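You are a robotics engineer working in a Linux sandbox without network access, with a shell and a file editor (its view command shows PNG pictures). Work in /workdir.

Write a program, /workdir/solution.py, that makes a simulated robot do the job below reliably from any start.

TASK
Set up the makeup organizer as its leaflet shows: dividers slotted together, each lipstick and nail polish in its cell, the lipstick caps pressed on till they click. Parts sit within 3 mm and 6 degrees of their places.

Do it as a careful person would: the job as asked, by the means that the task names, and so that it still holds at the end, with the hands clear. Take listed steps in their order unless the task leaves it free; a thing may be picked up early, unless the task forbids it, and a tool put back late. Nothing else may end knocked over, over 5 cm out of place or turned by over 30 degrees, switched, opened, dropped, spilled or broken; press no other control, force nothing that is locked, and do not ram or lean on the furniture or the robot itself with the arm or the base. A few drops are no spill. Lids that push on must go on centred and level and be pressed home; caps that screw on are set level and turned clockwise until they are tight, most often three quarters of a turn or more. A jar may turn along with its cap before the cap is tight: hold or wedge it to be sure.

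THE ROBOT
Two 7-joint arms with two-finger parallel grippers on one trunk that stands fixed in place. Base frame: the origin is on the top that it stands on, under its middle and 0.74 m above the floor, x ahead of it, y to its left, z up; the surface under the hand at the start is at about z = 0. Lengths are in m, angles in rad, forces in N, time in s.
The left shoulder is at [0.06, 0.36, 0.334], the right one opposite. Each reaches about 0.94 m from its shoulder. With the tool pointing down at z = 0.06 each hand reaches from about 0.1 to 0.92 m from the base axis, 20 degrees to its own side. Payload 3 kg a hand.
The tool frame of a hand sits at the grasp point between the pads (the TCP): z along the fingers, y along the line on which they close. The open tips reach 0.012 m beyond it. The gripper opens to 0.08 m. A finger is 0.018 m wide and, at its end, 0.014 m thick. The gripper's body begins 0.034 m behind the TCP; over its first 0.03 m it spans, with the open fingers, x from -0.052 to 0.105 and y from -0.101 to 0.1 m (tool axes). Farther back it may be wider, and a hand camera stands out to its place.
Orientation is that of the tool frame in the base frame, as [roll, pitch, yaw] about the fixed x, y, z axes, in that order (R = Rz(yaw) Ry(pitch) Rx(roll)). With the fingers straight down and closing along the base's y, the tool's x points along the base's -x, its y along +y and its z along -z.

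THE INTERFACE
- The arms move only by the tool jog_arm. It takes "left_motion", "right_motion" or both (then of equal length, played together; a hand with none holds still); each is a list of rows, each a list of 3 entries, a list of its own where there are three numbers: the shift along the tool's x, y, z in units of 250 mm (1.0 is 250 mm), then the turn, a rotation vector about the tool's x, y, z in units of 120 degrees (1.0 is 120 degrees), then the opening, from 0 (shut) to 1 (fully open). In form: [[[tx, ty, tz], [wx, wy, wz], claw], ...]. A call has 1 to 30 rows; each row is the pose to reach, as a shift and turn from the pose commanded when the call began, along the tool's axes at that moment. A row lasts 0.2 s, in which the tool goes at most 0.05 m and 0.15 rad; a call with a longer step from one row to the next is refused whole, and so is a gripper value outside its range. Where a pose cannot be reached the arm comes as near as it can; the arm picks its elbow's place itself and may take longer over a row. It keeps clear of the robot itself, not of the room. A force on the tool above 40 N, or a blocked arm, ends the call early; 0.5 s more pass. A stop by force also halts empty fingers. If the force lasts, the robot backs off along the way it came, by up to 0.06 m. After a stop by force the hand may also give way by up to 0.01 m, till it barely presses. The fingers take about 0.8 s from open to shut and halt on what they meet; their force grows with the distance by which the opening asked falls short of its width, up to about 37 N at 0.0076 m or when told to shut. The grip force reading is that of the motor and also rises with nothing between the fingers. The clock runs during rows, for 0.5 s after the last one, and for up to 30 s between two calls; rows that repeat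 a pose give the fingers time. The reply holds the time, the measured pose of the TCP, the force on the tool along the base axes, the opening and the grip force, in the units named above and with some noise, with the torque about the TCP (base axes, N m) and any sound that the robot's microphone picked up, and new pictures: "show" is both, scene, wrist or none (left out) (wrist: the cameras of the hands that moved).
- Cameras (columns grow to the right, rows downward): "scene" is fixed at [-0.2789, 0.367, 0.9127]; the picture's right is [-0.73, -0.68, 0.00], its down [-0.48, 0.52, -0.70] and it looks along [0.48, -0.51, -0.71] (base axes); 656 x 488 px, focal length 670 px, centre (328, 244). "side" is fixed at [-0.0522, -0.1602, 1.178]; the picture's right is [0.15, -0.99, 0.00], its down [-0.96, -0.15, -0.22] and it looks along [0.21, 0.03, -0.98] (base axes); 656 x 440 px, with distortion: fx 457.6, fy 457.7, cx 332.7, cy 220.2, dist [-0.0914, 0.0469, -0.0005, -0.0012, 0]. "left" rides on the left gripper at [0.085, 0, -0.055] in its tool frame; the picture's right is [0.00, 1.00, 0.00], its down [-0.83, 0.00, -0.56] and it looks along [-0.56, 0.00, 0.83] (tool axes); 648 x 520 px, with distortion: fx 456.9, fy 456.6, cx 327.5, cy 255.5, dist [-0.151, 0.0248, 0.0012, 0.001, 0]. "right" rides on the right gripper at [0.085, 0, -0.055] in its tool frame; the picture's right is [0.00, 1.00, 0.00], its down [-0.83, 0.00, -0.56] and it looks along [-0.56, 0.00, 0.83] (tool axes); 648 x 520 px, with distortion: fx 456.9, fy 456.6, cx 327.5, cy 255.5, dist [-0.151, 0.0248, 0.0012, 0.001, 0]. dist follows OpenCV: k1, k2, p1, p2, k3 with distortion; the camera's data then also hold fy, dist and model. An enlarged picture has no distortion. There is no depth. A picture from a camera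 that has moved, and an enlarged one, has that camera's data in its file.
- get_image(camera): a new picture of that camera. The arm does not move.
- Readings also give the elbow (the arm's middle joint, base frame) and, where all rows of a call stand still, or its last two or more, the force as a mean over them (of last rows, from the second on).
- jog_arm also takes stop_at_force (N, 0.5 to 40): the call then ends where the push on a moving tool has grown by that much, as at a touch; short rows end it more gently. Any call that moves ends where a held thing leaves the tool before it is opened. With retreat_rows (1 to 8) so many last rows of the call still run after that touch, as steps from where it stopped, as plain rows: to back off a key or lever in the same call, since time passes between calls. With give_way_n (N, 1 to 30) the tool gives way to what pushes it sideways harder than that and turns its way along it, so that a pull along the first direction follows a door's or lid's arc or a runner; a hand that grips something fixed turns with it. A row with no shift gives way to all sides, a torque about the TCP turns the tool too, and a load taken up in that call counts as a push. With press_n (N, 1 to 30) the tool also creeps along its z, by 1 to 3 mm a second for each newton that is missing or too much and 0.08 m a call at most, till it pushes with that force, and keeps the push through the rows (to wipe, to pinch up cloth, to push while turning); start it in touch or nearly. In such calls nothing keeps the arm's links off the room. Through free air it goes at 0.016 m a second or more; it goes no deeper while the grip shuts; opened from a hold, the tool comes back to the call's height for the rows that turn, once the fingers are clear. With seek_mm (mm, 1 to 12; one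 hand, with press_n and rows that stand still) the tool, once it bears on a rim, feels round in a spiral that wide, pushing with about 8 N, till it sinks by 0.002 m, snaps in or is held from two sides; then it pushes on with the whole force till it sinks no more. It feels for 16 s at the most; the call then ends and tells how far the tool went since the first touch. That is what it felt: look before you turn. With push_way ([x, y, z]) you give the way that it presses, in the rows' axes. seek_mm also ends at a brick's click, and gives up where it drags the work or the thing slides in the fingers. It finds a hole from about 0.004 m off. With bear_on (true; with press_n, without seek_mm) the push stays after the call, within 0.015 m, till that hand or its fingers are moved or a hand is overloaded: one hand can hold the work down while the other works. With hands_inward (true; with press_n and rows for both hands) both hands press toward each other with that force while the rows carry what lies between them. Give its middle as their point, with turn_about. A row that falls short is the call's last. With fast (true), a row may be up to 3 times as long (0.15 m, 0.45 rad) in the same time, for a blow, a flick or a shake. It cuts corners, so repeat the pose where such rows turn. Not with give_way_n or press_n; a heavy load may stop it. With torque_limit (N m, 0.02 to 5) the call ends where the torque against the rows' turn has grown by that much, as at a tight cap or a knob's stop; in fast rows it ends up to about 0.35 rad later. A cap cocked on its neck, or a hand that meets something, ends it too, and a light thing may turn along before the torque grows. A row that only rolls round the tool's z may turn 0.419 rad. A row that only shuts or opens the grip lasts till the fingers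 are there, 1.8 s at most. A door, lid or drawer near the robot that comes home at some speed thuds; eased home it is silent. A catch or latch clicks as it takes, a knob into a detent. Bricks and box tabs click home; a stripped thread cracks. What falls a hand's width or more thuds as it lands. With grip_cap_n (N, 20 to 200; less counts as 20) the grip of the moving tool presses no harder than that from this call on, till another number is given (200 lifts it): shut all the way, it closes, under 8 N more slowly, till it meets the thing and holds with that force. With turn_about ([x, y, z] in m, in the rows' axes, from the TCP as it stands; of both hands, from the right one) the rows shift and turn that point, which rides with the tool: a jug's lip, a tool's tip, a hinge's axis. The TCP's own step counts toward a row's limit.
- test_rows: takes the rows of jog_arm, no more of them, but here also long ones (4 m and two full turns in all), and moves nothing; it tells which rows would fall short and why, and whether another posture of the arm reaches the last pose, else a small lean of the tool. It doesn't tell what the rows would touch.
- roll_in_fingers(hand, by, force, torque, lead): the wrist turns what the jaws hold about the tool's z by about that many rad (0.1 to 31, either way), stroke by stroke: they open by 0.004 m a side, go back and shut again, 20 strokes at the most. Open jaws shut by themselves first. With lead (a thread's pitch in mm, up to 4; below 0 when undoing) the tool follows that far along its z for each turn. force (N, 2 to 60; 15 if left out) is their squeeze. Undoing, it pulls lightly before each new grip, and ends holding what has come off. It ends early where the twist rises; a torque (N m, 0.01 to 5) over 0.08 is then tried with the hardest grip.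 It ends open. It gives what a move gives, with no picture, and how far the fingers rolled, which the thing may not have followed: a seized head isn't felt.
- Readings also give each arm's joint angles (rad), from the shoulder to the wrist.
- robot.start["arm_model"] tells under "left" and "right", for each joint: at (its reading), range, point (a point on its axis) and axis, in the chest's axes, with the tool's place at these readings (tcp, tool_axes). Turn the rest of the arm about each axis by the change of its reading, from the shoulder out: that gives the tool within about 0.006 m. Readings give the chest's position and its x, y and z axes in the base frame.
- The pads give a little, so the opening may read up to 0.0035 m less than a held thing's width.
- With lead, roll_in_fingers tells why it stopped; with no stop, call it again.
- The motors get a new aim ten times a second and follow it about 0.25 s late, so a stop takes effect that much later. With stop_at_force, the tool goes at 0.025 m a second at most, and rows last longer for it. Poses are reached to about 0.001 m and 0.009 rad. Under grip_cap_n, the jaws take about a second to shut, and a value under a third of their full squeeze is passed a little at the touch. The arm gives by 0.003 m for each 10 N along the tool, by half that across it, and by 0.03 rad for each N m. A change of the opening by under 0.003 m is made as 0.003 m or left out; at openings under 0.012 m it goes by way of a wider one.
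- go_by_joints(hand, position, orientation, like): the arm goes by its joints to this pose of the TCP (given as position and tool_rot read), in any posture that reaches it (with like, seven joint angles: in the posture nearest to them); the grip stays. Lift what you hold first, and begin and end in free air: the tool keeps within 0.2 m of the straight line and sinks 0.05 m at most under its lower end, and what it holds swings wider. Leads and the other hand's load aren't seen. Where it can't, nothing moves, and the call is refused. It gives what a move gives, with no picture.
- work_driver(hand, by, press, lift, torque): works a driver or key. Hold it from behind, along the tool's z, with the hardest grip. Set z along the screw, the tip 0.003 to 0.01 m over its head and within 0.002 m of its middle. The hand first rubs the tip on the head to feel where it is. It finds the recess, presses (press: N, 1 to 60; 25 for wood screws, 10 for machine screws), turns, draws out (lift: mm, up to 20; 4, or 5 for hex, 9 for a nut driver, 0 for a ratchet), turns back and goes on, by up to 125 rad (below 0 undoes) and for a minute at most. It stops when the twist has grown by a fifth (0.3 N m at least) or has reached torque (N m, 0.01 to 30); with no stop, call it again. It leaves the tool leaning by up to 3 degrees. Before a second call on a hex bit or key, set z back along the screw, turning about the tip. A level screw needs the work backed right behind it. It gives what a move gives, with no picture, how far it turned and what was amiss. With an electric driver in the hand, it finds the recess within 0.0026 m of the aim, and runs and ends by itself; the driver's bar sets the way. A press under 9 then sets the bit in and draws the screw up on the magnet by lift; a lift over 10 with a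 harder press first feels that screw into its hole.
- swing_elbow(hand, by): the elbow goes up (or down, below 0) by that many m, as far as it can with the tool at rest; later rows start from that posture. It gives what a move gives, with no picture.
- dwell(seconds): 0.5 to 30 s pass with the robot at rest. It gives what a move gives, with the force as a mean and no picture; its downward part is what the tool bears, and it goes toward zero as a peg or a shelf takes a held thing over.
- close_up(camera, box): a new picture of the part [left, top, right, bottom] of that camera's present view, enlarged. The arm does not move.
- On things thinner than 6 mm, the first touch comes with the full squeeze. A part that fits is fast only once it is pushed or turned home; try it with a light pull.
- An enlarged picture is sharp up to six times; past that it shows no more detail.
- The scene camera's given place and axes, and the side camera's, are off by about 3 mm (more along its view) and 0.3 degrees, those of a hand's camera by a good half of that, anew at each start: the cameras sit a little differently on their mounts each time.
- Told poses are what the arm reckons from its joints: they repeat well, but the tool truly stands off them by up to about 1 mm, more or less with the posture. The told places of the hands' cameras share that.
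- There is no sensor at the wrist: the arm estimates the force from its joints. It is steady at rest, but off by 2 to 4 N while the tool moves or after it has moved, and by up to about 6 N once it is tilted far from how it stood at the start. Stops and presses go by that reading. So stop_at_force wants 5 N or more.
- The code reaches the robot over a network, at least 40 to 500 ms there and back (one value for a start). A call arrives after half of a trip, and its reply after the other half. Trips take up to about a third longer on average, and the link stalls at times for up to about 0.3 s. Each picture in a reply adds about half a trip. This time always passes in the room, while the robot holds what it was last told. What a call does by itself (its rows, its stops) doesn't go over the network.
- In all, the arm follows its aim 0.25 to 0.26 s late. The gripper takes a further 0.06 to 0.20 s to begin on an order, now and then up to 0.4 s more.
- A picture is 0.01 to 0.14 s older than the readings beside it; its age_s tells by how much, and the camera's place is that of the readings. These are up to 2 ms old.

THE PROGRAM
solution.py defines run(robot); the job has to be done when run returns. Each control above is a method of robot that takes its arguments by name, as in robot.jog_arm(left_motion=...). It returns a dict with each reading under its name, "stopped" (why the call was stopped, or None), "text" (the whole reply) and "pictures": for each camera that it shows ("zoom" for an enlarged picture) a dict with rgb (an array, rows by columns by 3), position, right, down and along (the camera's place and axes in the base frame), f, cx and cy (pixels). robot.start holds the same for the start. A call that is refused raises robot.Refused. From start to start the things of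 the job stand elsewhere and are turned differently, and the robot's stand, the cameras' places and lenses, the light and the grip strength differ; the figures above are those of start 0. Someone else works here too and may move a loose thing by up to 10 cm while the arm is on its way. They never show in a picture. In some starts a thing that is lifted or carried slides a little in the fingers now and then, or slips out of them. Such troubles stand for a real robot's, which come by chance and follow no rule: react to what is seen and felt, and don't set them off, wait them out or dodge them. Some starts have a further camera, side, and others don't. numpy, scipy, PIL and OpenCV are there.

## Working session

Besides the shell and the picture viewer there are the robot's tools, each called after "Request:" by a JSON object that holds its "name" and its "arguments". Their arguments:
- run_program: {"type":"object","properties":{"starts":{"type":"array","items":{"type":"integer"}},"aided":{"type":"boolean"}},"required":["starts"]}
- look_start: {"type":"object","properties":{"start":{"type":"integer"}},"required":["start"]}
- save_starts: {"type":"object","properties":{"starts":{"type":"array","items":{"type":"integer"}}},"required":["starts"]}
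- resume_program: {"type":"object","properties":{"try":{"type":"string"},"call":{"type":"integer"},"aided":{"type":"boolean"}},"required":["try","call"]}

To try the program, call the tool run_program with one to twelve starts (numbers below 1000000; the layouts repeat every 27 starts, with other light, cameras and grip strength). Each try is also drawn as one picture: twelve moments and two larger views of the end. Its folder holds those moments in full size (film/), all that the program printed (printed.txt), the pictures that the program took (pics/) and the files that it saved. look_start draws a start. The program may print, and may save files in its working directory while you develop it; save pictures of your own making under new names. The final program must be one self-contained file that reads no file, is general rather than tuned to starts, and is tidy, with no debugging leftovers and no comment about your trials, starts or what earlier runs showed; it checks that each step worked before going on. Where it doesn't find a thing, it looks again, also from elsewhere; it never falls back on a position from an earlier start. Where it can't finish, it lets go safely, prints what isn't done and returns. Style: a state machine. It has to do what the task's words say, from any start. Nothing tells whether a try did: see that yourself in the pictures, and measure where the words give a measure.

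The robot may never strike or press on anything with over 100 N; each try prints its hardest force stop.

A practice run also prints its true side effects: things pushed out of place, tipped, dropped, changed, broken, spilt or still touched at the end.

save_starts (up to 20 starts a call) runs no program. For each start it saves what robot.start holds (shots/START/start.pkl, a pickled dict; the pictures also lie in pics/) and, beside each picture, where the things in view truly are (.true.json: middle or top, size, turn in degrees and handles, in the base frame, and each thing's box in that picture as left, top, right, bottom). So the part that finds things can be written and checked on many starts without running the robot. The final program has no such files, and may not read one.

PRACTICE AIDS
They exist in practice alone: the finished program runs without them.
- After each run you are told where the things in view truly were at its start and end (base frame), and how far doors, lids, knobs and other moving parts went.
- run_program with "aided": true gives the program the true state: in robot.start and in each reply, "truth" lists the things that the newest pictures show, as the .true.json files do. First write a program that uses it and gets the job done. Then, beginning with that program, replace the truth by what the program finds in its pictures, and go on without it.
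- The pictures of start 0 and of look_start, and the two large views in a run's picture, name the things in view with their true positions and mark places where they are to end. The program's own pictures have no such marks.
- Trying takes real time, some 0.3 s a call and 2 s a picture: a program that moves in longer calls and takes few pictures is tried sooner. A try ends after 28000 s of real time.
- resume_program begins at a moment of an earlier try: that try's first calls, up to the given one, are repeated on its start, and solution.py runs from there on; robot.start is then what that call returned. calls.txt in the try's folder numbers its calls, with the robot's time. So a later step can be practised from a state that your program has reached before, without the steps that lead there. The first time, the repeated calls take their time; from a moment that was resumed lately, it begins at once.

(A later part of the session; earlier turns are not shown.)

View /workdir/tmp/m.png

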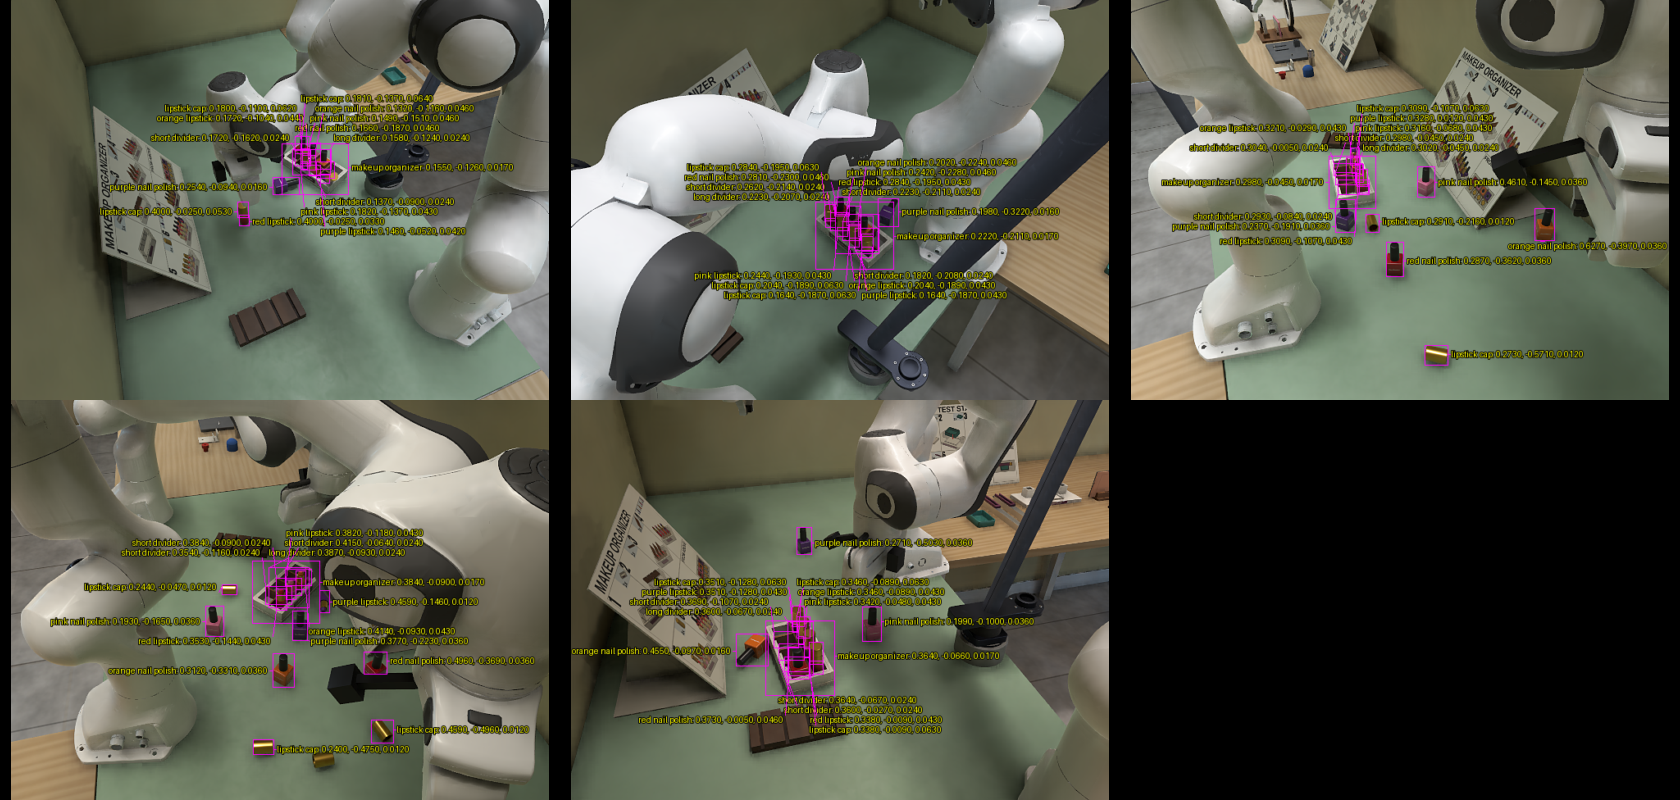

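```bash
cd /workdir/dev; ls; cat build.sh; wc -l src/*.py; diff -r src /workdir/tmp/src_033 && echo same
```

```text
allt.pkl
base0.py
build.sh
cal.pkl
cal2.pkl
col.pkl
col.py
dbg.py
dims.py
ed.py
exp1.py
exp10.py
exp11.py
exp2.py
exp3.py
exp4.py
exp5.py
exp6.py
exp7.py
exp8.py
exp9.py
expc.py
kin0.py
km.py
lg
lib.py
load.py
mkheld.py
mont.py
off.py
py
resume.py
show.py
sm
src
src_old
stats.py
t1.py
t10.py
t11.py
t12.py
t13.py
t14.py
t15.py
t16.py
t17.py
t18.py
t19.py
t2.py
t20.py
t21.py
t22.py
t23.py
t24.py
t25.py
t26.py
t27.py
t28.py
t3.py
t30.py
t31.py
t32.py
t33.py
t34.py
t35.py
t36.py
t37.py
t38.py
t4.py
t40.py
t41.py
t42.py
t5.py
t50.py
t51.py
t52.py
t6.py
t7.py
t8.py
t9.py
zm.py
#!/bin/bash
# build.sh files...
cd /workdir/dev; cat "$@" > ../solution.py; python3 -m py_compile ../solution.py
   107 src/a_geom.py
   383 src/b_arm.py
   129 src/c_drive.py
   295 src/d_things.py
   381 src/e_see.py
   330 src/f_find.py
   378 src/g_plan.py
   530 src/h_job.py
  2533 total
same
```

```bash
cd /workdir/dev; cat src/h_job.py
```

```text
# ---------------------------------------------------------------- the job

OVERVIEW = [(0.4, 0.22), (0.15, -0.04), (0.45, -0.1), (0.3, -0.3), (0.2, -0.56), (0.55, -0.55)]
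SEARCH_GRID = np.array([(x, y) for x in (0.1, 0.33, 0.56) for y in (-0.7, -0.42, -0.14, 0.14, 0.42)])
CALIBRATION_VIEWS = [(0.17, 0, 0), (0.33, 34, 90), (0.2, 60, 180), (0.2, -12, 270), (0.3, 62, 0), (0.17, 34, 180),
                     (0.3, -8, 90)]
FAST, SLOW, CREEP = 15 * MM, 3 * MM, 1 * MM
ENTRY, LONG_SLIDE = 34 * MM, 8 * MM
NUDGES = np.array([(0, 0), (-1, 0), (1, 0), (0, -1), (0, 1), (-2, 0), (2, 0)])
TRAY_HALVES = [[(x, -0.044, 0), (x + 0.09, 0.044, 0.06)] for x in (-0.09, 0)]
MOST_SETBACKS, MOST_REPEATS, MOST_PICKS = 60, 12, 10


def is_large(change):
    return norm(change[:3]) > 15 * MM or norm(change[3:]) > 12 * DEG


class Job:
    """A state machine: each state is a method that does one step and returns the next state."""

    def __init__(self, robot):
        self.table = Table()
        self.driver = Driver(robot, self.table)
        self.room = self.driver.room
        self.places = leaflet_places(self.table)
        self.place = self.arm = self.grasp = self.target = self.view = self.wedged = None
        self.setbacks, self.picks, self.examinations = (collections.Counter() for _ in range(3))
        self.misses = self.approaches = 0
        self.inspected = False

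    def run(self):
        """Any error counts as a setback, so that the robot is never left standing with a part in its hand."""
        state = self.survey
        while state:
            try:
                state = state()
            except Exception as setback:
                print("setback:", setback)
                self.setbacks[str(setback)] += 1
                hopeless = self.setbacks.total() > MOST_SETBACKS or self.setbacks[str(setback)] > MOST_REPEATS
                state = self.give_up if hopeless else self.recover

    # ---- looking

    def planner(self):
        return Planner(self.room, self.driver.shunned)

    def look(self, arm):
        self.view = self.driver.picture(arm)
        self.table.update([self.view])
        return self.view

    def view_of(self, point, distance, arms, pitches=(34, 22, 46, 10), yaws=CIRCLE[::2]):
        """Bring a camera to look at a point and take a picture, or return None."""
        balls, options = self.room.obstacles(), []
        for rank, pitch in enumerate(pitches):
            for arm, yaw in itertools.product(arms, yaws):
                pose = viewing_pose(point, distance, yaw, pitch * DEG)
                if min(self.room.hand_gap(pose, FULL_OPENING, balls), self.room.hand_height(pose, 0) - 0.04) > 0.02:
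                    found = self.room.best_posture(arm, [pose], shun=self.driver.shunned)
                    if found:
                        options.append((found[0] + 0.3 * rank + 0.1 * abs(found[1] - arm.joints).max(), arm, found[1]))
            if any(option[0] < 0.3 * rank + 0.6 for option in options):
                break
        for _, arm, joints in sorted(options, key=lambda option: option[0])[:3]:
            if self.driver.try_to_bring(arm, joints):
                return self.driver.picture(arm)
        return None

    def survey(self):
        left, right = self.driver.arms
        for arm in self.driver.arms:
            self.driver.jog(arm, above(arm.aim, max(0, 0.35 - arm.pose[Z, 3])))
        views = [self.view_of((x, y, 0), 0.46, [left if y > -0.2 else right]) for x, y in OVERVIEW]
        views = [view for view in views if view]
        self.table.update(views)
        self.table.find_wall(views)
        return self.choose

    def calibrate(self):
        tray = self.table.tray
        arm = next(arm for arm in self.driver.arms[::-1] if not arm.calibrated)
        views = [self.view_of(tray.middle, distance, [arm], (pitch, (pitch + 34) / 2),
                              heading(tray.pose[:3, X]) + np.radians([yaw, yaw - 35, yaw + 35]))
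                 for distance, pitch, yaw in CALIBRATION_VIEWS]
        views = [view for view in views if view]
        self.table.find_front(tray, views)
        arm.calibrated = calibrate(arm, views, self.table) < 1.8 * MM
        if not arm.calibrated:
            arm.mount_error = np.eye(4)
            self.table.update(views[-1:])
            raise Setback("the views of the tray disagree")
        return self.choose

    def search(self):
        """Look for what is lost, near where it was first, and each time from other places and with other turns."""
        table, random = self.table, np.random.default_rng(self.setbacks.total())
        near = [thing.last_seen[:2, 3] for thing in table.lost() if thing.last_seen is not None]
        spots = sorted(SEARCH_GRID + random.uniform(-0.06, 0.06, SEARCH_GRID.shape),
                       key=lambda spot: norm(spot - (near[0] if near else OVERVIEW[2])))
        for count, (x, y) in enumerate(near + spots):
            view = self.view_of((x, y, 0), 0.42, self.driver.arms, yaws=random.choice(CIRCLE, 7, replace=False))
            if view:
                table.update([view])
            for part in table.lost() if view and table.tray.pose is not None else ():
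                clues = [patch[0] for patch in table.patches(part, [view])[:2]] + [(x, y, 0.02)] * (count < len(near))
                for clue in clues:
                    if part in table.parts and part.pose is None:
                        self.look_around(part, clue, random.choice(CIRCLE))
            if not table.lost():
                return self.choose
        raise Setback("not found: " + ", ".join(thing.name for thing in table.lost()))

    def look_around(self, part, point, yaw):
        """Look at a point from three sides, from as near as there is room, for a part that may have fallen there."""
        arms, sides = self.driver.arms, yaw + np.radians(np.add.outer((0, 120, 240), (0, 20, -20, 40)))
        views = [self.view_of(point, 0.27, arms, (8, 18), yaws) or self.view_of(point, 0.38, arms, (8, -4, 22), yaws)
                 for yaws in sides]
        views = [view for view in views if view]
        self.table.update(views)
        if len(views) > 1 and part.pose is None:
            places = [place for place in self.places
                      if place.kind == part.kind and place.is_ready() and not (place.is_done() or place.occupant())]
            self.table.find_fallen(part, views, point, [place.poses()[0] for place in places])
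            if part.pose is not None and any(place.holds(part) for place in places):
                part.put_on(self.table.tray, part.pose)

    def examine(self):
        """Look at one end of a cap, to learn which is the open one. Where that fails twice, move it into the open."""
        cap = self.unexamined_caps()[0]
        self.examinations[cap] += 1
        if self.examinations[cap] > 2:
            del self.examinations[cap]
            planner = self.planner()
            pick = planner.relay_pick([cap], None) or planner.clearing_pick([cap])
            if pick:
                return self.begin(pick, None)
            cap.lose()
            raise Setback("a cap can be neither seen nor taken")
        view = self.view_of(cap.middle, 0.19, self.driver.arms, (-4, 6, -14),
                            heading(cap.pose[:3, Z]) + np.radians([0, 180, 25, -25, 155, -155]))
        if view:
            self.table.update([view])
            if self.confirm(cap, [view]):
                self.table.find_mouth(cap, view)
            if cap.examined:
                del self.examinations[cap]
            else:
                self.driver.shunned.append((view.arm.name, view.arm.joints))
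        return self.choose

    def unexamined_caps(self):
        return [part for part in self.table.parts if part.kind == CAP and not part.examined]

    def confirm(self, thing, views):
        """Measure a resting thing. Tells whether the views show it; it is lost if they show that it is not there."""
        table, believed = self.table, thing.pose
        if believed is not None:
            if table.measure(thing, views) > FAIR_FIT:
                return True
            likeness, sights = table.settle(thing, views, 6 * MM)
            if likeness > FAIR_LIKENESS and sights > 0.15:
                return True
            thing.pose = believed
            if judge(thing, views, table.known(thing))[1] < 0.3:
                return False
            thing.lose()
        raise Setback("the %s is not where it was" % thing.name)

    def look_closely(self, arm, thing):
        """Measure a resting thing, after what it rests on, from where the hand is. Tells whether it was seen."""
        view = self.look(arm)
        if thing.base is not None:
            self.confirm(thing.base, [view])
        return self.confirm(thing, [view]) and self.confirm(thing, [self.driver.close_up(view, thing.skin)])

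    def look_at_load(self, view):
        arm = view.arm
        self.table.measure_held(arm.load, self.driver.close_up(view, arm.load.skin))

    # ---- one part

    def choose(self):
        table = self.table
        if table.lost():
            return self.search
        if not all(arm.calibrated for arm in self.driver.arms):
            return self.calibrate
        self.place = place = next((place for place in self.places if not place.is_done()), None)
        if self.arm and self.arm.load:
            self.place = place if place and self.arm.load in place.parts else None
            return self.carry
        if self.unchecked_dividers():
            return self.check_seating
        for self.place in self.places:
            if self.place.kind == CAP and self.place.occupant():
                return self.press
        self.place, placed = place, [other.occupant() for other in self.places]
        for stray in table.strays():
            return self.fetch([stray], place if place and stray in place.parts and stray.kind != CAP else None)
        if not self.inspected and (place is None or any(part not in placed for part in table.riders(table.tray))):
            return self.inspect
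        if place is None:
            return self.finish
        if place.kind == CAP and self.unexamined_caps():
            return self.examine
        return self.fetch([part for part in place.parts if part in table.parts and part not in placed], place)

    def fetch(self, things, place):
        """Go for one of the things; where none can be taken, not even at a second thought, draw one out first."""
        pick, place = self.next_pick(things, place)
        if pick:
            return self.begin(pick, place)
        self.wedged = next((thing for thing in things if thing.base is None and self.picks[thing] < MOST_PICKS), None)
        if self.wedged and not self.driver.shunned:
            return self.draw_out
        self.driver.shunned.clear()
        self.inspected = False
        raise Setback("no way to take the " + things[0].name)

    def begin(self, pick, place):
        if self.picks[pick.grasp.thing] >= MOST_PICKS:
            raise Setback("the %s has been taken too often" % pick.grasp.thing.name)
        self.arm, self.grasp, self.target, self.place = pick.reach.arm, pick.grasp, pick.reach, place
        self.approaches += 1
        if self.approaches % 4 == 0 and self.grasp.thing.base is None:
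            self.grasp.thing.lose()
            return self.search
        return self.approach

    def next_pick(self, things, place):
        """What to take next, and the place that it is for: None if it only has to be moved aside."""
        planner = self.planner()
        pick = place and place.kind not in (LONG, SHORT) and planner.early_pick(self.places, things)
        if pick and self.picks[pick.grasp.thing] < 3:
            return pick, None
        pick = (place and planner.direct_pick(things, place)) or planner.relay_pick(things, place)
        if pick:
            return pick, place
        return planner.clearing_pick(things), None

    def draw_out(self):
        """Pin a part that leaves the fingers no room with their tips, and draw it a little way into the open."""
        driver, thing = self.driver, self.wedged
        reach, step = self.planner().draw(thing) or (None, None)
        if reach is None:
            thing.lose()
            raise Setback("no way to take the " + thing.name)
        arm = self.arm = reach.arm
        self.picks[thing] += 1
        driver.set_opening(arm, 0)
        driver.bring(arm, reach.joints)
        self.look_closely(arm, thing)
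        if driver.feel(arm, above(reach.pose, 5 * MM), SLOW, 12):
            self.sink(reach.pose, -5 * MM, 5)
            driver.feel(arm, shift(*step) @ arm.aim, SLOW, 15)
        self.rise(arm)
        thing.lose()
        return self.search

    def approach(self):
        """Come down to the part in two stages, and aim anew at each."""
        driver, table, arm, grasp, thing = self.driver, self.table, self.arm, self.grasp, self.grasp.thing
        grip = inverse(thing.pose) @ grasp.pose
        driver.set_opening(arm, grasp.opening)
        driver.bring(arm, self.target.joints)
        pose, low = grasp.pose, thing.balls()[:, Z].max() + 12 * MM - self.room.hand_height(grasp.pose, 0)
        for height in (min(max(low, 35 * MM), HOVER), None):
            if not self.look_closely(arm, thing) and not height:
                driver.shunned.append((arm.name, self.target.joints))
                raise Setback("the %s could not be seen" % thing.name)
            for other in table.known(table.leaflet, thing):
                if height and other.base is None and norm(other.middle - thing.middle) < 0.1:
                    table.measure(other, showing(other, [self.view]))
            change, pose = twist_between(pose, thing.pose @ grip), thing.pose @ grip
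            if (is_large(change) or (thing.kind == CAP and self.place and not thing.examined)
                    or self.room.hand_gap(pose, grasp.opening, self.room.obstacles()) < 1.2 * MM):
                raise Setback("things near the %s have moved" % thing.name)
            driver.jog(arm, above(pose, arm.aim[Z, 3] - pose[Z, 3], self.target.way), FAST)
            if height and not driver.feel(arm, above(pose, height, self.target.way), SLOW, 12):
                driver.shunned.append((arm.name, self.target.joints))
                raise Setback("the hand met something above the " + thing.name)
        self.grasp = grasp._replace(pose=pose)
        return self.take

    def take(self):
        driver, arm, grasp, thing = self.driver, self.arm, self.grasp, self.grasp.thing
        if not driver.feel(arm, grasp.pose, SLOW, 12):
            driver.shunned.append((arm.name, self.target.joints))
            raise Setback("the hand met something on its way to the " + thing.name)
        if thing.lies_flat:
            self.sink(grasp.pose, -4.5 * MM, 5)
        driver.set_opening(arm, 0)
        if not max(grasp.width - 4.5 * MM, 0.6 * MM) < arm.gap < grasp.width + 2 * MM:
            driver.set_opening(arm, grasp.opening)
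            raise Setback("the fingers did not close on the " + thing.name)
        miss = twist_between(arm.pose, grasp.pose)
        thing.base, thing.examined = arm, thing.examined and not thing.is_divider
        thing.local = thing.hold = twist_pose(miss * (1, 0, 1, 0, 1, 0)) @ grasp.hold
        arm.load, arm.held_gap, self.inspected = thing, arm.gap, False
        self.misses = self.approaches = 0
        self.picks[thing] += 1
        self.rise(arm)
        return self.carry

    def rise(self, arm):
        start, way = arm.aim, self.target.way if self.target and self.target.arm is arm else UP
        self.driver.jog(arm, above(start, 30 * MM, way), SLOW)
        self.driver.jog(arm, above(start, HOVER, way), FAST)

    def carry(self):
        arm, place, thing = self.arm, self.place, self.arm.load
        self.look_at_load(self.driver.picture(arm))
        is_loose = norm((thing.hold - self.grasp.hold)[:3, 3]) > LONG_SLIDE and not thing.is_divider
        planner, grasp = self.planner(), self.grasp._replace(hold=thing.hold)
        self.target = place and self.misses < len(NUDGES) and not is_loose and planner.put_in(arm, grasp, place)
        state = self.insert if self.target else self.set_down
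        self.target = (self.target or (not is_loose and planner.put_aside(arm, grasp, place)[1])
                       or planner.put_as_taken(arm, grasp))
        if self.target is None:
            raise Setback("no way to put down the " + thing.name)
        self.driver.bring(arm, self.target.joints)
        return state

    def aim_at_place(self, views):
        """Measure the held thing and its place in more pictures. Gives the tool pose at which it is in place."""
        place, thing, tray = self.place, self.arm.load, self.table.tray
        is_close = bool(views)
        views.append(self.look(self.arm))
        self.confirm(tray, views)
        if is_close:
            foot = apply(place.nearest_pose(thing), thing.shape.skin[thing.shape.skin[:, Z] < 20 * MM])
            views.append(self.driver.close_up(views[-1], np.concatenate([thing.skin, foot])))
            self.table.measure_held(thing, views[-1])
        else:
            self.look_at_load(views[-1])
        if not self.confirm(place.lipstick or tray, views) and is_close:
            self.driver.shunned.append((self.arm.name, self.target.joints))
            raise Setback("the place of the %s could not be seen" % thing.name)
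        seat = place.nearest_pose(thing) @ inverse(thing.local)
        if is_large(twist_between(self.target.pose, above(seat, place.release_height))):
            raise Setback("the place of the %s has moved" % thing.name)
        return seat

    def slot_entry(self, seat):
        """Tool poses that dip one end of the long divider into its slot, lay it against the wall, and level it."""
        thing = self.arm.load
        end = np.sign(thing.local[X, X]) * thing.shape.bounds[1, X]
        corner = seat @ thing.local @ shift(x=end)
        return [corner @ shift(x=np.sign(end) * outward * MM, z=height * MM) @ turn(Y, rise * MM / (2 * end))
                @ shift(x=-end) @ inverse(thing.local)
                for outward, height, rise in ((-1.5, 30, 8), (-1.5, 18, 8), (1.5, 18, 8), (1.5, 18, 0))]

    def insert(self):
        driver, arm, place, thing, views = self.driver, self.arm, self.place, self.arm.load, []
        seat = self.aim_at_place(views)
        driver.jog(arm, above(seat, arm.aim[Z, 3] - seat[Z, 3]), FAST)
        self.misses += 1
        if not driver.feel(arm, above(seat, ENTRY), SLOW, 12):
            raise Setback("the %s met something above the tray" % thing.name)
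        seat = self.aim_at_place(views)
        forward = unit(seat[:3, X] * (1, 1, 0))
        along, across = NUDGES[(self.misses - 1) % len(NUDGES)] * (0.8 if thing.is_divider else 1.25) * MM
        seat = shift(*along * forward + across * np.cross(UP, forward)) @ seat
        if thing.is_divider:
            self.slot_in(seat)
        else:
            driver.feel(arm, above(seat, ENTRY - 2 * MM), CREEP, 8)
            self.sink(seat, place.release_height or -2.5 * MM, 8)
        goal = place.nearest_pose(thing)
        left = thing.middle[Z] - apply(goal, thing.shape.middle)[Z]
        if (left > (CAP_LOOSE + 2.5 * MM if thing.kind == CAP else 8 * MM)
                or place.miss(thing)[1] > TOLERANCE[place.kind][1]):
            raise Setback("the %s did not go in" % thing.name)
        self.let_go(self.table.tray, goal if thing.is_divider or thing.kind == CAP else above(thing.pose, -left))
        return self.check

    def sink(self, seat, height, force):
        """Lower the hand gently from where it is aimed to a height over its seat. Tells whether it got there."""
        aim = self.arm.aim
        return self.driver.feel(self.arm, above(aim, seat[Z, 3] + height - aim[Z, 3]), CREEP, force)

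    def slot_in(self, seat):
        """Lower a divider into its slots, and push it home if it sticks near the bottom."""
        arm = self.arm
        entry = self.slot_entry(seat) if arm.load.kind == LONG else [above(seat, ENTRY - 2 * MM)]
        if all(self.driver.feel(arm, pose, CREEP, 8) for pose in entry):
            self.sink(seat, -2.5 * MM, 8)
            if 1 * MM < arm.pose[Z, 3] - seat[Z, 3] < 10 * MM:
                self.sink(seat, -5 * MM, 22)

    def set_down(self):
        arm, thing = self.arm, self.arm.load
        self.look_at_load(self.look(arm))
        pose = self.target.pose
        drop = (pose @ thing.local)[Z, 3] + thing.shape.lowest((pose @ thing.local)[:3, :3])
        pose = above(pose, -drop)
        self.driver.feel(arm, above(pose, 6 * MM), SLOW, 12)
        self.driver.feel(arm, above(pose, -1.5 * MM), CREEP, 6)
        self.let_go(None, thing.pose)
        return self.check

    def let_go(self, base, pose):
        arm = self.arm
        arm.load.put_on(base, pose)
        arm.load = None
        self.driver.set_opening(arm, self.grasp.width + RELEASE_PLAY)
        self.rise(arm)

    def check(self):
        self.look_closely(self.arm, self.grasp.thing)
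        return self.choose

    def check_seating(self):
        """Look at a divider from the side, since a hand sees it edge on and so cannot tell how deep it sits."""
        divider, tray = self.unchecked_dividers()[0], self.table.tray
        yaws = heading(divider.pose[:3, X]) + np.radians([90, -90, 70, -70, 110, -110, 50, -50, 130, -130])
        view = self.view_of(divider.middle, 0.2, self.driver.arms, (-4, 6, -12), yaws)
        if view is None:
            raise Setback("no way to look at the " + divider.name)
        self.table.update([view])
        if self.confirm(tray, [view]):
            views = [self.driver.close_up(view, np.concatenate([divider.skin, divider.skin + 0.02 * UP]))]
            if self.table.measure_seating(divider, divider.pose, views) > FAIR_FIT:
                divider.examined = True
                return self.choose
        self.driver.shunned.append((view.arm.name, view.arm.joints))
        raise Setback("the %s could not be seen in its slots" % divider.name)

    def unchecked_dividers(self):
        return [part for part in self.table.riders(self.table.tray) if part.is_divider and not part.examined]

    def press(self):
        """Press a cap that sits loosely on its lipstick home with the shut fingers."""
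        driver, place = self.driver, self.place
        cap = place.occupant()
        top = apply(place.poses()[0], (0, 0, cap.shape.bounds[1, Z]))
        reach = self.planner().press(cap, top, self.arm)
        if reach is None:
            driver.shunned.clear()
            raise Setback("no way to press the " + place.name)
        arm = self.arm = reach.arm
        self.inspected = False
        driver.set_opening(arm, 0)
        driver.bring(arm, reach.joints)
        self.look_closely(arm, cap)
        pose = shift(*(cap.middle - top)[:2]) @ reach.pose
        if is_large(twist_between(reach.pose, pose)):
            raise Setback("the %s has moved" % place.name)
        driver.jog(arm, above(pose, HOVER), FAST)
        clicked = driver.feel(arm, above(pose, 14 * MM), SLOW, 12) and self.push_home(pose)
        self.rise(arm)
        if not clicked:
            raise Setback("the %s did not click" % place.name)
        self.table.parts.remove(cap)
        place.lipstick.become(CAPPED)
        self.look_closely(arm, place.lipstick)
        return self.choose

    def push_home(self, pose):
        """Push down harder step by step, and keep the fingers from drifting sideways. Tells whether it clicked."""
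        driver, arm = self.driver, self.arm
        idle = arm.force[Z]
        self.sink(pose, -2 * MM, 5)
        clicked = False
        while arm.aim[Z, 3] > pose[Z, 3] - 14 * MM:
            clicked |= "snap" in driver.reply["text"]
            if arm.force[Z] - idle > (10 if clicked else 31):
                break
            drift = arm.pose[:2, 3] - pose[:2, 3]
            if not driver.jog(arm, shift(*-0.6 * drift, -1.2 * MM) @ arm.aim, pause=1):
                break
        return clicked or "snap" in driver.reply["text"]

    def inspect(self):
        """Measure all that is in the tray from two sides."""
        tray, sightings = self.table.tray, collections.defaultdict(list)
        for side in (math.pi / 2, -math.pi / 2):
            view = self.view_of(tray.middle, 0.22, self.driver.arms, (16, 26, 34),
                                heading(tray.pose[:3, X]) + side + np.radians([0, -25, 25, -50, 50]))
            if view is None:
                continue
            self.table.update([view])
            self.confirm(tray, [view])
            views = [self.driver.close_up(view, apply(tray.pose, box_corners(np.array([half]))))
                     for half in TRAY_HALVES]
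            self.confirm(tray, [view] + views)
            for part in self.table.riders(tray):
                if self.confirm(part, showing(part, views)):
                    sightings[part].append(part.local[:3, 3])
        if not sightings:
            raise Setback("the tray could not be seen")
        for part, places in sightings.items():
            part.local = make_pose(np.mean(places, 0), part.local[:3, :3])
        self.inspected = True
        return self.choose

    def recover(self):
        for arm in self.driver.arms:
            if self.room.hand_height(arm.pose, arm.opening) < 0.09:
                self.rise(arm)
        return self.choose

    def give_up(self):
        """Put down what is held: on an open place if there is a way to one, else right under the hand."""
        arm, self.place = self.arm, None
            if arm and arm.load:
                self.carry()
                self.set_down()
            if arm and arm.load:
                self.driver.feel(arm, above(arm.aim, -arm.aim[Z, 3]), SLOW, 6)
                self.let_go(None, arm.load.pose)
            self.recover()
        return self.finish

    def finish(self):
        for arm in self.driver.arms:
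                self.driver.park(arm)
        for place in self.places:
            if not place.is_done():
                print("not done:", place.name)


def run(robot):
    Job(robot).run()
```

```bash
cd /workdir/dev; ./build.sh src/*.py; cat src/g_plan.py
```

```text
# ---------------------------------------------------------------- where the parts belong, and how to get them there

COLUMNS = dict(zip(COLOURS, (-60, -20, 20, 60)))
CAP_SEAT, CAP_LOOSE = 35.8 * MM, 10 * MM
# A hand that leans more than the second angle hides the lipstick under the cap from its own camera.
MOST_TILT, MOST_CAP_TILT, MOST_DIVIDER_TILT = 62 * DEG, 54 * DEG, 40 * DEG
TOLERANCE = {LONG: (2.2 * MM, 3 * DEG), SHORT: (2.2 * MM, 4 * DEG), LIPSTICK: (2.3 * MM, 4 * DEG),
             POLISH: (2.9 * MM, 5 * DEG), CAP: (9 * MM, 10 * DEG)}


class Place:
    """A place in the tray, whose label is at -y. A cap's place is on the lipstick in that cell."""

    def __init__(self, table, kind, colour, x, y, yaws):
        self.table, self.kind, self.colour = table, kind, colour
        self.local, self.yaws = shift(x * MM, y * MM, SEAT[TRAY]), yaws
        self.parts = [part for part in table.parts if part.kind == kind and part.colour in (None, colour)]
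        self.lipstick = next((part for part in table.parts
                              if kind == CAP and (part.kind, part.colour) == (LIPSTICK, colour)), None)
        self.release_height = CAP_LOOSE if kind == CAP else 0
        self.most_tilt = {CAP: MOST_CAP_TILT, LONG: MOST_DIVIDER_TILT, SHORT: MOST_DIVIDER_TILT}.get(kind, MOST_TILT)
        self.name = "cap of the " + self.lipstick.name if kind == CAP else self.parts[0].name

    def poses(self):
        seat = self.table.tray.pose @ self.local
        if self.kind == CAP:
            seat = make_pose(apply(self.lipstick.pose, (0, 0, CAP_SEAT)), seat[:3, :3])
        return [seat @ turn(Z, yaw) for yaw in self.yaws]

    def suits(self, grasp):
        return tilt(self.poses()[0] @ inverse(grasp.hold)) < self.most_tilt

    def filled(self):
        """A stand-in for what will be in this place."""
        thing = Thing(CAPPED if self.kind == CAP else self.kind, self.colour)
        thing.pose = self.table.tray.pose @ self.local @ turn(Z, self.yaws[0])
        return thing

    def nearest_pose(self, thing):
        """The pose in this place that a thing gets to with the least turn."""
        pose = min(self.poses(), key=lambda pose: norm(twist_between(pose, thing.pose)[3:]))
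        return pose @ turn(Z, twist_between(pose, thing.pose)[5]) if thing.is_round else pose

    def miss(self, thing):
        """How far a thing is from this place: its middle in metres, and its turn in radians."""
        pose = self.nearest_pose(thing)
        return norm(thing.middle - apply(pose, thing.shape.middle)), norm(twist_between(pose, thing.pose)[3:])

    def holds(self, part):
        return part in self.parts and (np.array(self.miss(part)) < TOLERANCE[self.kind]).all()

    def is_ready(self):
        return self.table.tray.pose is not None and (self.kind != CAP or self.lipstick.base is self.table.tray)

    def occupant(self):
        return next((part for part in self.table.riders(self.table.tray) if self.is_ready() and self.holds(part)), None)

    def is_done(self):
        return self.lipstick.kind == CAPPED if self.kind == CAP else self.occupant() is not None


def leaflet_places(table):
    """The places in the order of the leaflet's steps."""
    return ([Place(table, LONG, None, 0, -4, (0, math.pi))]
            + [Place(table, SHORT, None, x, 0, (math.pi / 2,)) for x in (0, -40, 40)]
            + [Place(table, LIPSTICK, colour, x, -20, CIRCLE) for colour, x in COLUMNS.items()]
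            + [Place(table, CAP, colour, x, -20, CIRCLE) for colour, x in COLUMNS.items()]
            + [Place(table, POLISH, colour, x, 16, CIRCLE[::6]) for colour, x in COLUMNS.items()])


HOVER = 0.085
PITCHES = np.radians([0, 12, -12, 25, -25, 38, -34, -39, 46, 52, 60])
RELEASE_PLAY, FINGER_TIP, FINGER_HALF_WIDTH = 7 * MM, 12 * MM, 9 * MM
TABLE_MARGIN, FOOT_MARGIN, MOST_RISE = 2.5 * MM, 33 * MM, 6.5 * MM
DRAW = 0.04
EASY_POSTURE, AWKWARD_POSTURE = 0.25, 2.2

# Where the fingers may take each kind: towards the camera and up from the foot, the width there (all mm), the cost.
GRIPS = {LONG: [(20, 28, 4, 0), (-20, 28, 4, 0.6), (58, 28, 4, 0.8), (-58, 28, 4, 1.2)],
         SHORT: [(-18, 28, 4, 0), (18, 28, 4, 0.5)],
         LIPSTICK: [(0, 53, 17.8, 0), (0, 29, 23.6, 0.3)], POLISH: [(0, 54, 17.4, 0), (0, 65, 17.4, 0.3)],
         CAPPED: [(0, 63, 24, 0), (0, 29, 24, 0.3)],
         CAP: [(0, 27, 23.7, 0), (0, 17, 23.7, 0.2), (0, 7, 23.7, 0.4)]}
# A divider that lies flat is taken across its width and stood on end, so that it can then be taken by its faces.
EDGE_GRIPS = {LONG: [(x, 14, 28, 0) for x in (-62, 62)] + [(x, 14, 28, 0.6) for x in (-20, 20)],
              SHORT: [(x, 14, 28, 0) for x in (-22, 22)]}
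# A lying thing may be taken a little askew, for the closing fingers turn it square.
SKEW_GRIPS = {LIPSTICK: (0, 24, 23.6, 0.4), CAPPED: (0, 35, 24, 0.4), POLISH: (0, 18, 31.8, 0.8),
              CAP: (0, 17, 23.7, 0.2)}
SKEWS, SKEW_LENGTH = np.radians([0, 11, -11, 22, -22]), 35 * MM
# A lying cap may also be taken by its ends or across its corners: the turn from the usual grip, and the grip.
END_GRIPS = [(90, (0, 17.3, 34.6, 0.8)), (55, (0, 17.3, 41.5, 2.5)), (-55, (0, 17.3, 41.5, 2.5))]

Grasp = collections.namedtuple("Grasp", "cost thing pose hold width opening")
Reach = collections.namedtuple("Reach", "cost arm pose joints way")
Pick = collections.namedtuple("Pick", "cost grasp reach")


def tightness(gap):
    return 80 * max(0, 0.009 - gap)


def tilt(pose):
    """The angle between a tool and straight down."""
    return math.acos(np.clip(-pose[Z, Z], -1, 1))


def around(balls, point, distance=0.3):
    return balls[norm(balls[:, :3] - point) < distance + balls[:, 3]]


def grip_frames(thing):
    """The most upright tool poses that take a thing, each with the width, the cost and a skew."""
    pose, found = thing.pose, []
    if thing.is_divider:
        lines = [side * pose[:3, Z if thing.lies_flat else Y] for side in (-1, 1)]
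    elif abs(pose[Z, Z]) > 0.995:
        lines = rot(Z, CIRCLE + heading(pose[:3, X]))[..., X]
    else:
        lines = [side * unit(np.cross(pose[:3, Z], UP)) for side in (-1, 1)]
    grips = list(itertools.product(lines, (EDGE_GRIPS if thing.lies_flat else GRIPS)[thing.kind], [0]))
    if thing.kind in SKEW_GRIPS and abs(pose[Z, Z]) < 0.2:
        grips += itertools.product(lines, [SKEW_GRIPS[thing.kind]], SKEWS)
        grips += [(rot(Z, yaw * DEG) @ line, grip, 0) for line in lines for yaw, grip in END_GRIPS if thing.kind == CAP]
    for closing, (x, z, width, cost), skew in grips:
        down = unit(closing * closing[Z] - UP)
        axes = np.column_stack([np.cross(closing, down), closing, down])
        side = math.copysign(1, axes[:, X] @ pose[:3, X])
        found.append((make_pose(apply(pose, (side * x * MM, 0, z * MM)), axes), width * MM, cost + 3 * abs(skew), skew))
    return found


class Planner:
    """Chooses how to take a thing and where to let go of it. It holds for one state of the table."""

    def __init__(self, room, shunned):
        self.room, self.table, self.shunned = room, room.table, shunned
        self.reaches, self.puts = {}, {}

    def reach(self, arm, pose, way=UP):
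        """How an arm comes down to a tool pose along a straight way, or None."""
        key = (arm.name, way is UP, *pose.round(3).ravel())
        if key not in self.reaches:
            self.reaches[key] = self.room.best_posture(arm, [above(pose, HOVER, way), pose], shun=self.shunned)
        return self.reaches[key] and Reach(self.reaches[key][0], arm, pose, self.reaches[key][1], way)

    def upright_reach(self, arm, grasp):
        fingers, foot = hand_boxes(grasp.opening)[5:7], arm.balls()[BALL_LINK == 0]
        return box_gap(fingers, above(grasp.pose, HOVER), foot) > FOOT_MARGIN and self.reach(arm, grasp.pose)

    def slanting_reach(self, arm, grasp):
        """Close to its own foot an arm has no room to rise straight up, but it can come in the way its hand leans."""
        way = UP - unit(grasp.pose[:3, Z] * (1, 1, 0))
        if tilt(grasp.pose) < 5 * DEG or norm((grasp.pose[:3, 3] - arm.shoulder)[:2]) > 0.25:
            return None
        reach = self.reach(arm, grasp.pose, way)
        if reach:
            balls = around(self.room.obstacles(grasp.thing), grasp.thing.middle)
            for pose in line_between(grasp.pose, above(grasp.pose, HOVER, way), 0.01):
                gaps = self.room.hand_gap(pose, grasp.opening, balls), grasp.thing.gap_to(pose @ grasp.hold, balls)
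                if min(gaps) < 2 * MM:
                    return None
        return reach and reach._replace(cost=reach.cost + 0.5)

    def grasps(self, thing, obstacles=None):
        """The grasps that the surroundings leave room for, the best first."""
        room, own, found = self.room, thing.balls(), []
        balls = around(room.obstacles() if obstacles is None else obstacles, thing.middle)
        is_propped = thing.middle[Z] > 25 * MM and not (thing.stands or thing.lies_flat)
        for (frame, width, cost, skew), pitch, least_rise in itertools.product(
                grip_frames(thing), PITCHES, (0, MOST_RISE) if is_propped else (0,)):
            square = frame @ turn(Y, pitch)
            if thing.lies_flat:
                square = above(square, FINGER_TIP * math.cos(pitch) + FINGER_HALF_WIDTH * abs(math.sin(pitch)) + MM / 2)
            rise = max(least_rise, TABLE_MARGIN - room.hand_height(square, width + 0.02))
            square = above(square, rise)
            if rise > MOST_RISE or box_gap(hand_boxes(width + 3 * MM), square, own) < 0.8 * MM:
                continue
            pose = make_pose(square[:3, 3], rot(Z, skew) @ square[:3, :3])
            span = width * math.cos(skew) + SKEW_LENGTH * abs(math.sin(skew))
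            gap, opening = max((room.hand_gap(pose, span + play, balls), span + play) for play in (0.009, 0.018))
            hold = inverse(square) @ thing.pose
            if thing.is_round:
                by_ends = abs(hold[Y, Z]) > 0.95
                hold = hold @ turn(Z, heading(hold[Z, :3]) if by_ends else heading(hold[Y, :3]) - math.pi / 2)
            if gap > 2 * MM:
                cost += 0.5 * abs(pitch) + tightness(gap) + least_rise / MOST_RISE
                found.append(Grasp(cost, thing, pose, hold, width, opening))
        return sorted(found, key=lambda grasp: grasp.cost)

    def picks(self, grasps, bound=lambda: np.inf):
        """The grasps that an arm can reach, for as long as they may cost less than the bound."""
        for grasp in grasps:
            if grasp.cost + EASY_POSTURE > bound():
                return
            for arm in self.room.arms:
                reach = self.upright_reach(arm, grasp) or self.slanting_reach(arm, grasp)
                if reach and grasp.cost + reach.cost < bound():
                    yield Pick(grasp.cost + reach.cost, grasp, reach)

    def can_take(self, thing, obstacles):
        return any(True for _ in self.picks(self.grasps(thing, obstacles)))

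    def put(self, arm, grasp, goals, least_gap):
        """The easiest way to bring a held thing to one of the goals, or None."""
        room, opening, options, best = self.room, grasp.width + RELEASE_PLAY, [], None
        poses = [goal @ inverse(grasp.hold) for goal in goals]
        least_height = TABLE_MARGIN - (5 if grasp.thing.is_divider else 1) * MM
        if tilt(poses[0]) > MOST_TILT or room.hand_height(poses[0], opening) < least_height:
            return None
        balls = around(room.obstacles(grasp.thing), goals[0][:3, 3])
        for pose in poses:
            gap = room.hand_gap(pose, opening, balls)
            if gap > least_gap:
                options.append((tightness(gap) + tilt(pose), pose))
        for cost, pose in sorted(options, key=lambda option: option[0]):
            if best and cost + EASY_POSTURE > best.cost:
                break
            reach = self.reach(arm, pose)
            if reach and (best is None or cost + reach.cost < best.cost):
                best = reach._replace(cost=cost + reach.cost)
        return best

    def put_in(self, arm, grasp, place):
        key = (arm.name, place, *grasp.hold.round(3).ravel())
        if key not in self.puts:
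            goals = [above(pose, place.release_height) for pose in place.poses()]
            self.puts[key] = self.put(arm, grasp, goals, 1.2 * MM) if place.suits(grasp) else None
        return self.puts[key]

    def direct_pick(self, things, place, good_enough=0.0):
        """The best pick from which one of the things can go straight to the place, or None."""
        best = Pick(np.inf, None, None)
        grasps = sorted((grasp for thing in things for grasp in self.grasps(thing)), key=lambda grasp: grasp.cost)
        grasps = [grasp for grasp in grasps if place.suits(grasp)]
        for pick in self.picks(grasps, lambda: best.cost - EASY_POSTURE if best.cost > good_enough else 0):
            put = self.put_in(pick.reach.arm, pick.grasp, place)
            if put and pick.cost + put.cost < best.cost:
                best = pick._replace(cost=pick.cost + put.cost)
        return best if best.grasp else None

    def press(self, thing, top, arm_at_hand):
        """The easiest way to set the shut fingers on the top of a thing, flat if it can be, or None."""
        balls, yaws = self.room.obstacles(thing), heading(self.table.tray.pose[:3, X]) + CIRCLE[::2]
        for pitches in ([0], [12, -12], [25, -25], [38]):
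            poses = [shift(*top) @ turn(Z, yaw) @ TOOL_DOWN @ turn(Y, pitch * DEG)
                     @ shift(np.sign(pitch) * FINGER_HALF_WIDTH, 0, -FINGER_TIP) for yaw in yaws for pitch in pitches]
            reaches = [self.reach(arm, pose) for pose in poses if self.room.hand_gap(pose, 0, balls) > 3 * MM
                       for arm in self.room.arms]
            if any(reaches):
                return min(filter(None, reaches), key=lambda reach: reach.cost + (reach.arm is not arm_at_hand))
        return None

    def draw(self, thing):
        """A way to pin a wedged part down with the shut fingers, with the step that draws it out, or None."""
        skin, balls = thing.skin, around(self.room.obstacles(thing), thing.middle)
        crest = skin[skin[:, Z] > skin[:, Z].max() - 2 * MM]
        for top in crest.mean(0), crest[0], crest[-1]:
            reach = self.press(thing, top, None)
            options = []
            for step in rot(Z, CIRCLE)[..., X] * DRAW if reach else ():
                moves = [shift(*step * share) for share in (0.25, 0.5, 0.75, 1)]
                if min(self.room.hand_gap(move @ reach.pose, 0, balls) for move in moves) > 1 * MM:
                    options.append((sum(thing.gap_to(move @ thing.pose, balls) for move in moves), step))
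            if options:
                return reach, max(options, key=lambda option: option[0])[1]
        return None

    def free_spots(self, thing):
        """Open places on the table, the best first."""
        spots = np.array([(x, y) for x in np.arange(0.2, 0.58, 0.025) for y in np.arange(-0.55, 0.4, 0.025)])
        balls = self.room.obstacles(thing)
        balls = balls[balls[:, Z] < 0.2][::5]
        space = np.array([(norm(balls[:, :2] - spot) - balls[:, 3]).min() for spot in spots]) - thing.shape.radius
        score = np.minimum(space, 0.08) - 0.08 * norm(spots - (0.36, -0.05))
        score[space < 0.015] = -np.inf
        found = []
        while len(found) < 5 and np.isfinite(score.max()):
            found.append(spots[score.argmax()])
            score[norm(spots - found[-1]) < 0.12] = -np.inf
        return found

    def set_downs(self, arm, grasp):
        """Ways to put a held thing down on an open place: standing if it can be, else lying in one of many turns."""
        thing = grasp.thing
        ways = [np.eye(4)] if thing.kind != CAP or thing.examined else []
        ways += [turn(axis, side * math.pi / 2) for axis in ((Y,) if thing.is_round else (Y, X)) for side in (-1, 1)]
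        for way, spot in itertools.product(ways, self.free_spots(thing)):
            goals = [shift(*spot) @ thing.set_down(turn(Z, yaw) @ way) for yaw in CIRCLE]
            groups = [goals] if way[Z, Z] > 0.5 else [goals[k:k + 3] for k in range(0, len(goals), 3)]
            yield from filter(None, (self.put(arm, grasp, group, 4 * MM) for group in groups))

    def put_as_taken(self, arm, grasp):
        """A way to put a thing down with the hand leaning as when it took it, right below if that is free, or None."""
        thing, balls, taken = grasp.thing, self.room.obstacles(), grasp.pose @ grasp.hold
        for spot in [thing.middle[:2]] + self.free_spots(thing):
            goals = [shift(*spot) @ thing.set_down(turn(Z, yaw) @ taken) for yaw in CIRCLE]
            for group in (goals[:1], goals) if thing.gap_to(goals[0], balls) > 3 * MM else ():
                put = self.put(arm, grasp, group, 2 * MM)
                if put:
                    return put
        return None

    def put_aside(self, arm, grasp, place):
        """Where to put down a thing that cannot go to its place as it is held, and how much that helps (0 to 2)."""
        thing, best = grasp.thing, (-np.inf, None)
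        believed = thing.base, thing.local
        for put in itertools.islice(self.set_downs(arm, grasp), 16):
            thing.put_on(None, put.pose @ grasp.hold)
            pick = place and self.direct_pick([thing], place, 2 * AWKWARD_POSTURE)
            if pick or place is None:
                use = 2 - 0.2 * max(0, pick.cost - 2 * AWKWARD_POSTURE) if pick else 2
            else:
                use = int(best[0] < 1 and (thing.pose[Z, Z] > 0.95 or self.can_stand_up(thing)))
            thing.base, thing.local = believed
            best = max(best, (use - 0.4 * max(0, put.cost - AWKWARD_POSTURE), put), key=lambda option: option[0])
            if best[0] == 2:
                break
        return best

    def can_stand_up(self, thing):
        return any(True for _ in self.picks([grasp for grasp in self.grasps(thing) if self.stands_up(grasp)]))

    def stands_up(self, grasp):
        """Whether a thing that is held so can be put down upright, or on end if it is a divider that lies flat."""
        angles = (-90, 90) if grasp.thing.lies_flat else (0,)
        poses = [grasp.thing.set_down(turn(Y, angle * DEG)) @ inverse(grasp.hold) for angle in angles]
        return any(tilt(pose) < MOST_TILT and self.room.hand_height(pose, grasp.opening) > TABLE_MARGIN - 1 * MM
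                   for pose in poses)

    def relay_pick(self, things, place):
        """The best pick from which one of the things can be put down where it is easier to take, or None."""
        best, tried = (-99, None), collections.Counter()
        grasps = [grasp._replace(cost=grasp.cost + (0 if self.stands_up(grasp) else 1.5))
                  for thing in things for grasp in self.grasps(thing)]
        picks = list(itertools.islice(self.picks(sorted(grasps, key=lambda grasp: grasp.cost)), 40))
        for pick in sorted(picks, key=lambda pick: pick.cost):
            sort = (pick.reach.arm, self.stands_up(pick.grasp), *pick.grasp.hold[(Z, X, Z), (Z, Z, X)].round(1))
            tried[sort] += 1
            if tried[sort] == 1 and len(tried) <= 5:
                best = max(best, (self.put_aside(pick.reach.arm, pick.grasp, place)[0], pick), key=lambda b: b[0])
                if best[0] == 2:
                    break
        return best[1]

    def blockers(self, thing):
        """The fewest parts that have to go for a thing to be taken; those in the tray stay if they can."""
        near = [part for part in self.table.known(thing) if part in self.table.parts
                and not (part.is_divider and part.base) and norm(part.middle - thing.middle) < 0.2]
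        if not self.can_take(thing, self.room.obstacles(*near)):
            return []
        for part in sorted(near, key=lambda part: (part.base is None, -norm(part.middle - thing.middle))):
            rest = [other for other in near if other is not part]
            if self.can_take(thing, self.room.obstacles(*rest)):
                near = rest
        return near

    def clearing_pick(self, things, depth=1):
        """A pick that takes away a part that stands in the way of one of the things, or None."""
        blockers = [part for thing in things for part in self.blockers(thing)]
        for part in sorted(blockers, key=lambda part: part.base is not None):
            pick = self.relay_pick([part], None)
            if pick:
                return pick
        return self.clearing_pick(blockers, depth - 1) if depth else None

    def early_pick(self, places, but):
        """A pick that brings out into the open a part that could not be taken once the tray is full, or None."""
        loose = [part for part in self.table.parts if part.base is None]
        later = np.concatenate([self.room.obstacles(*loose)] + [place.filled().balls() for place in places])
        for part in loose:
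            if part not in but and not self.can_take(part, later):
                pick = self.relay_pick([part], None) or self.clearing_pick([part])
                if pick:
                    return pick
        return None
```

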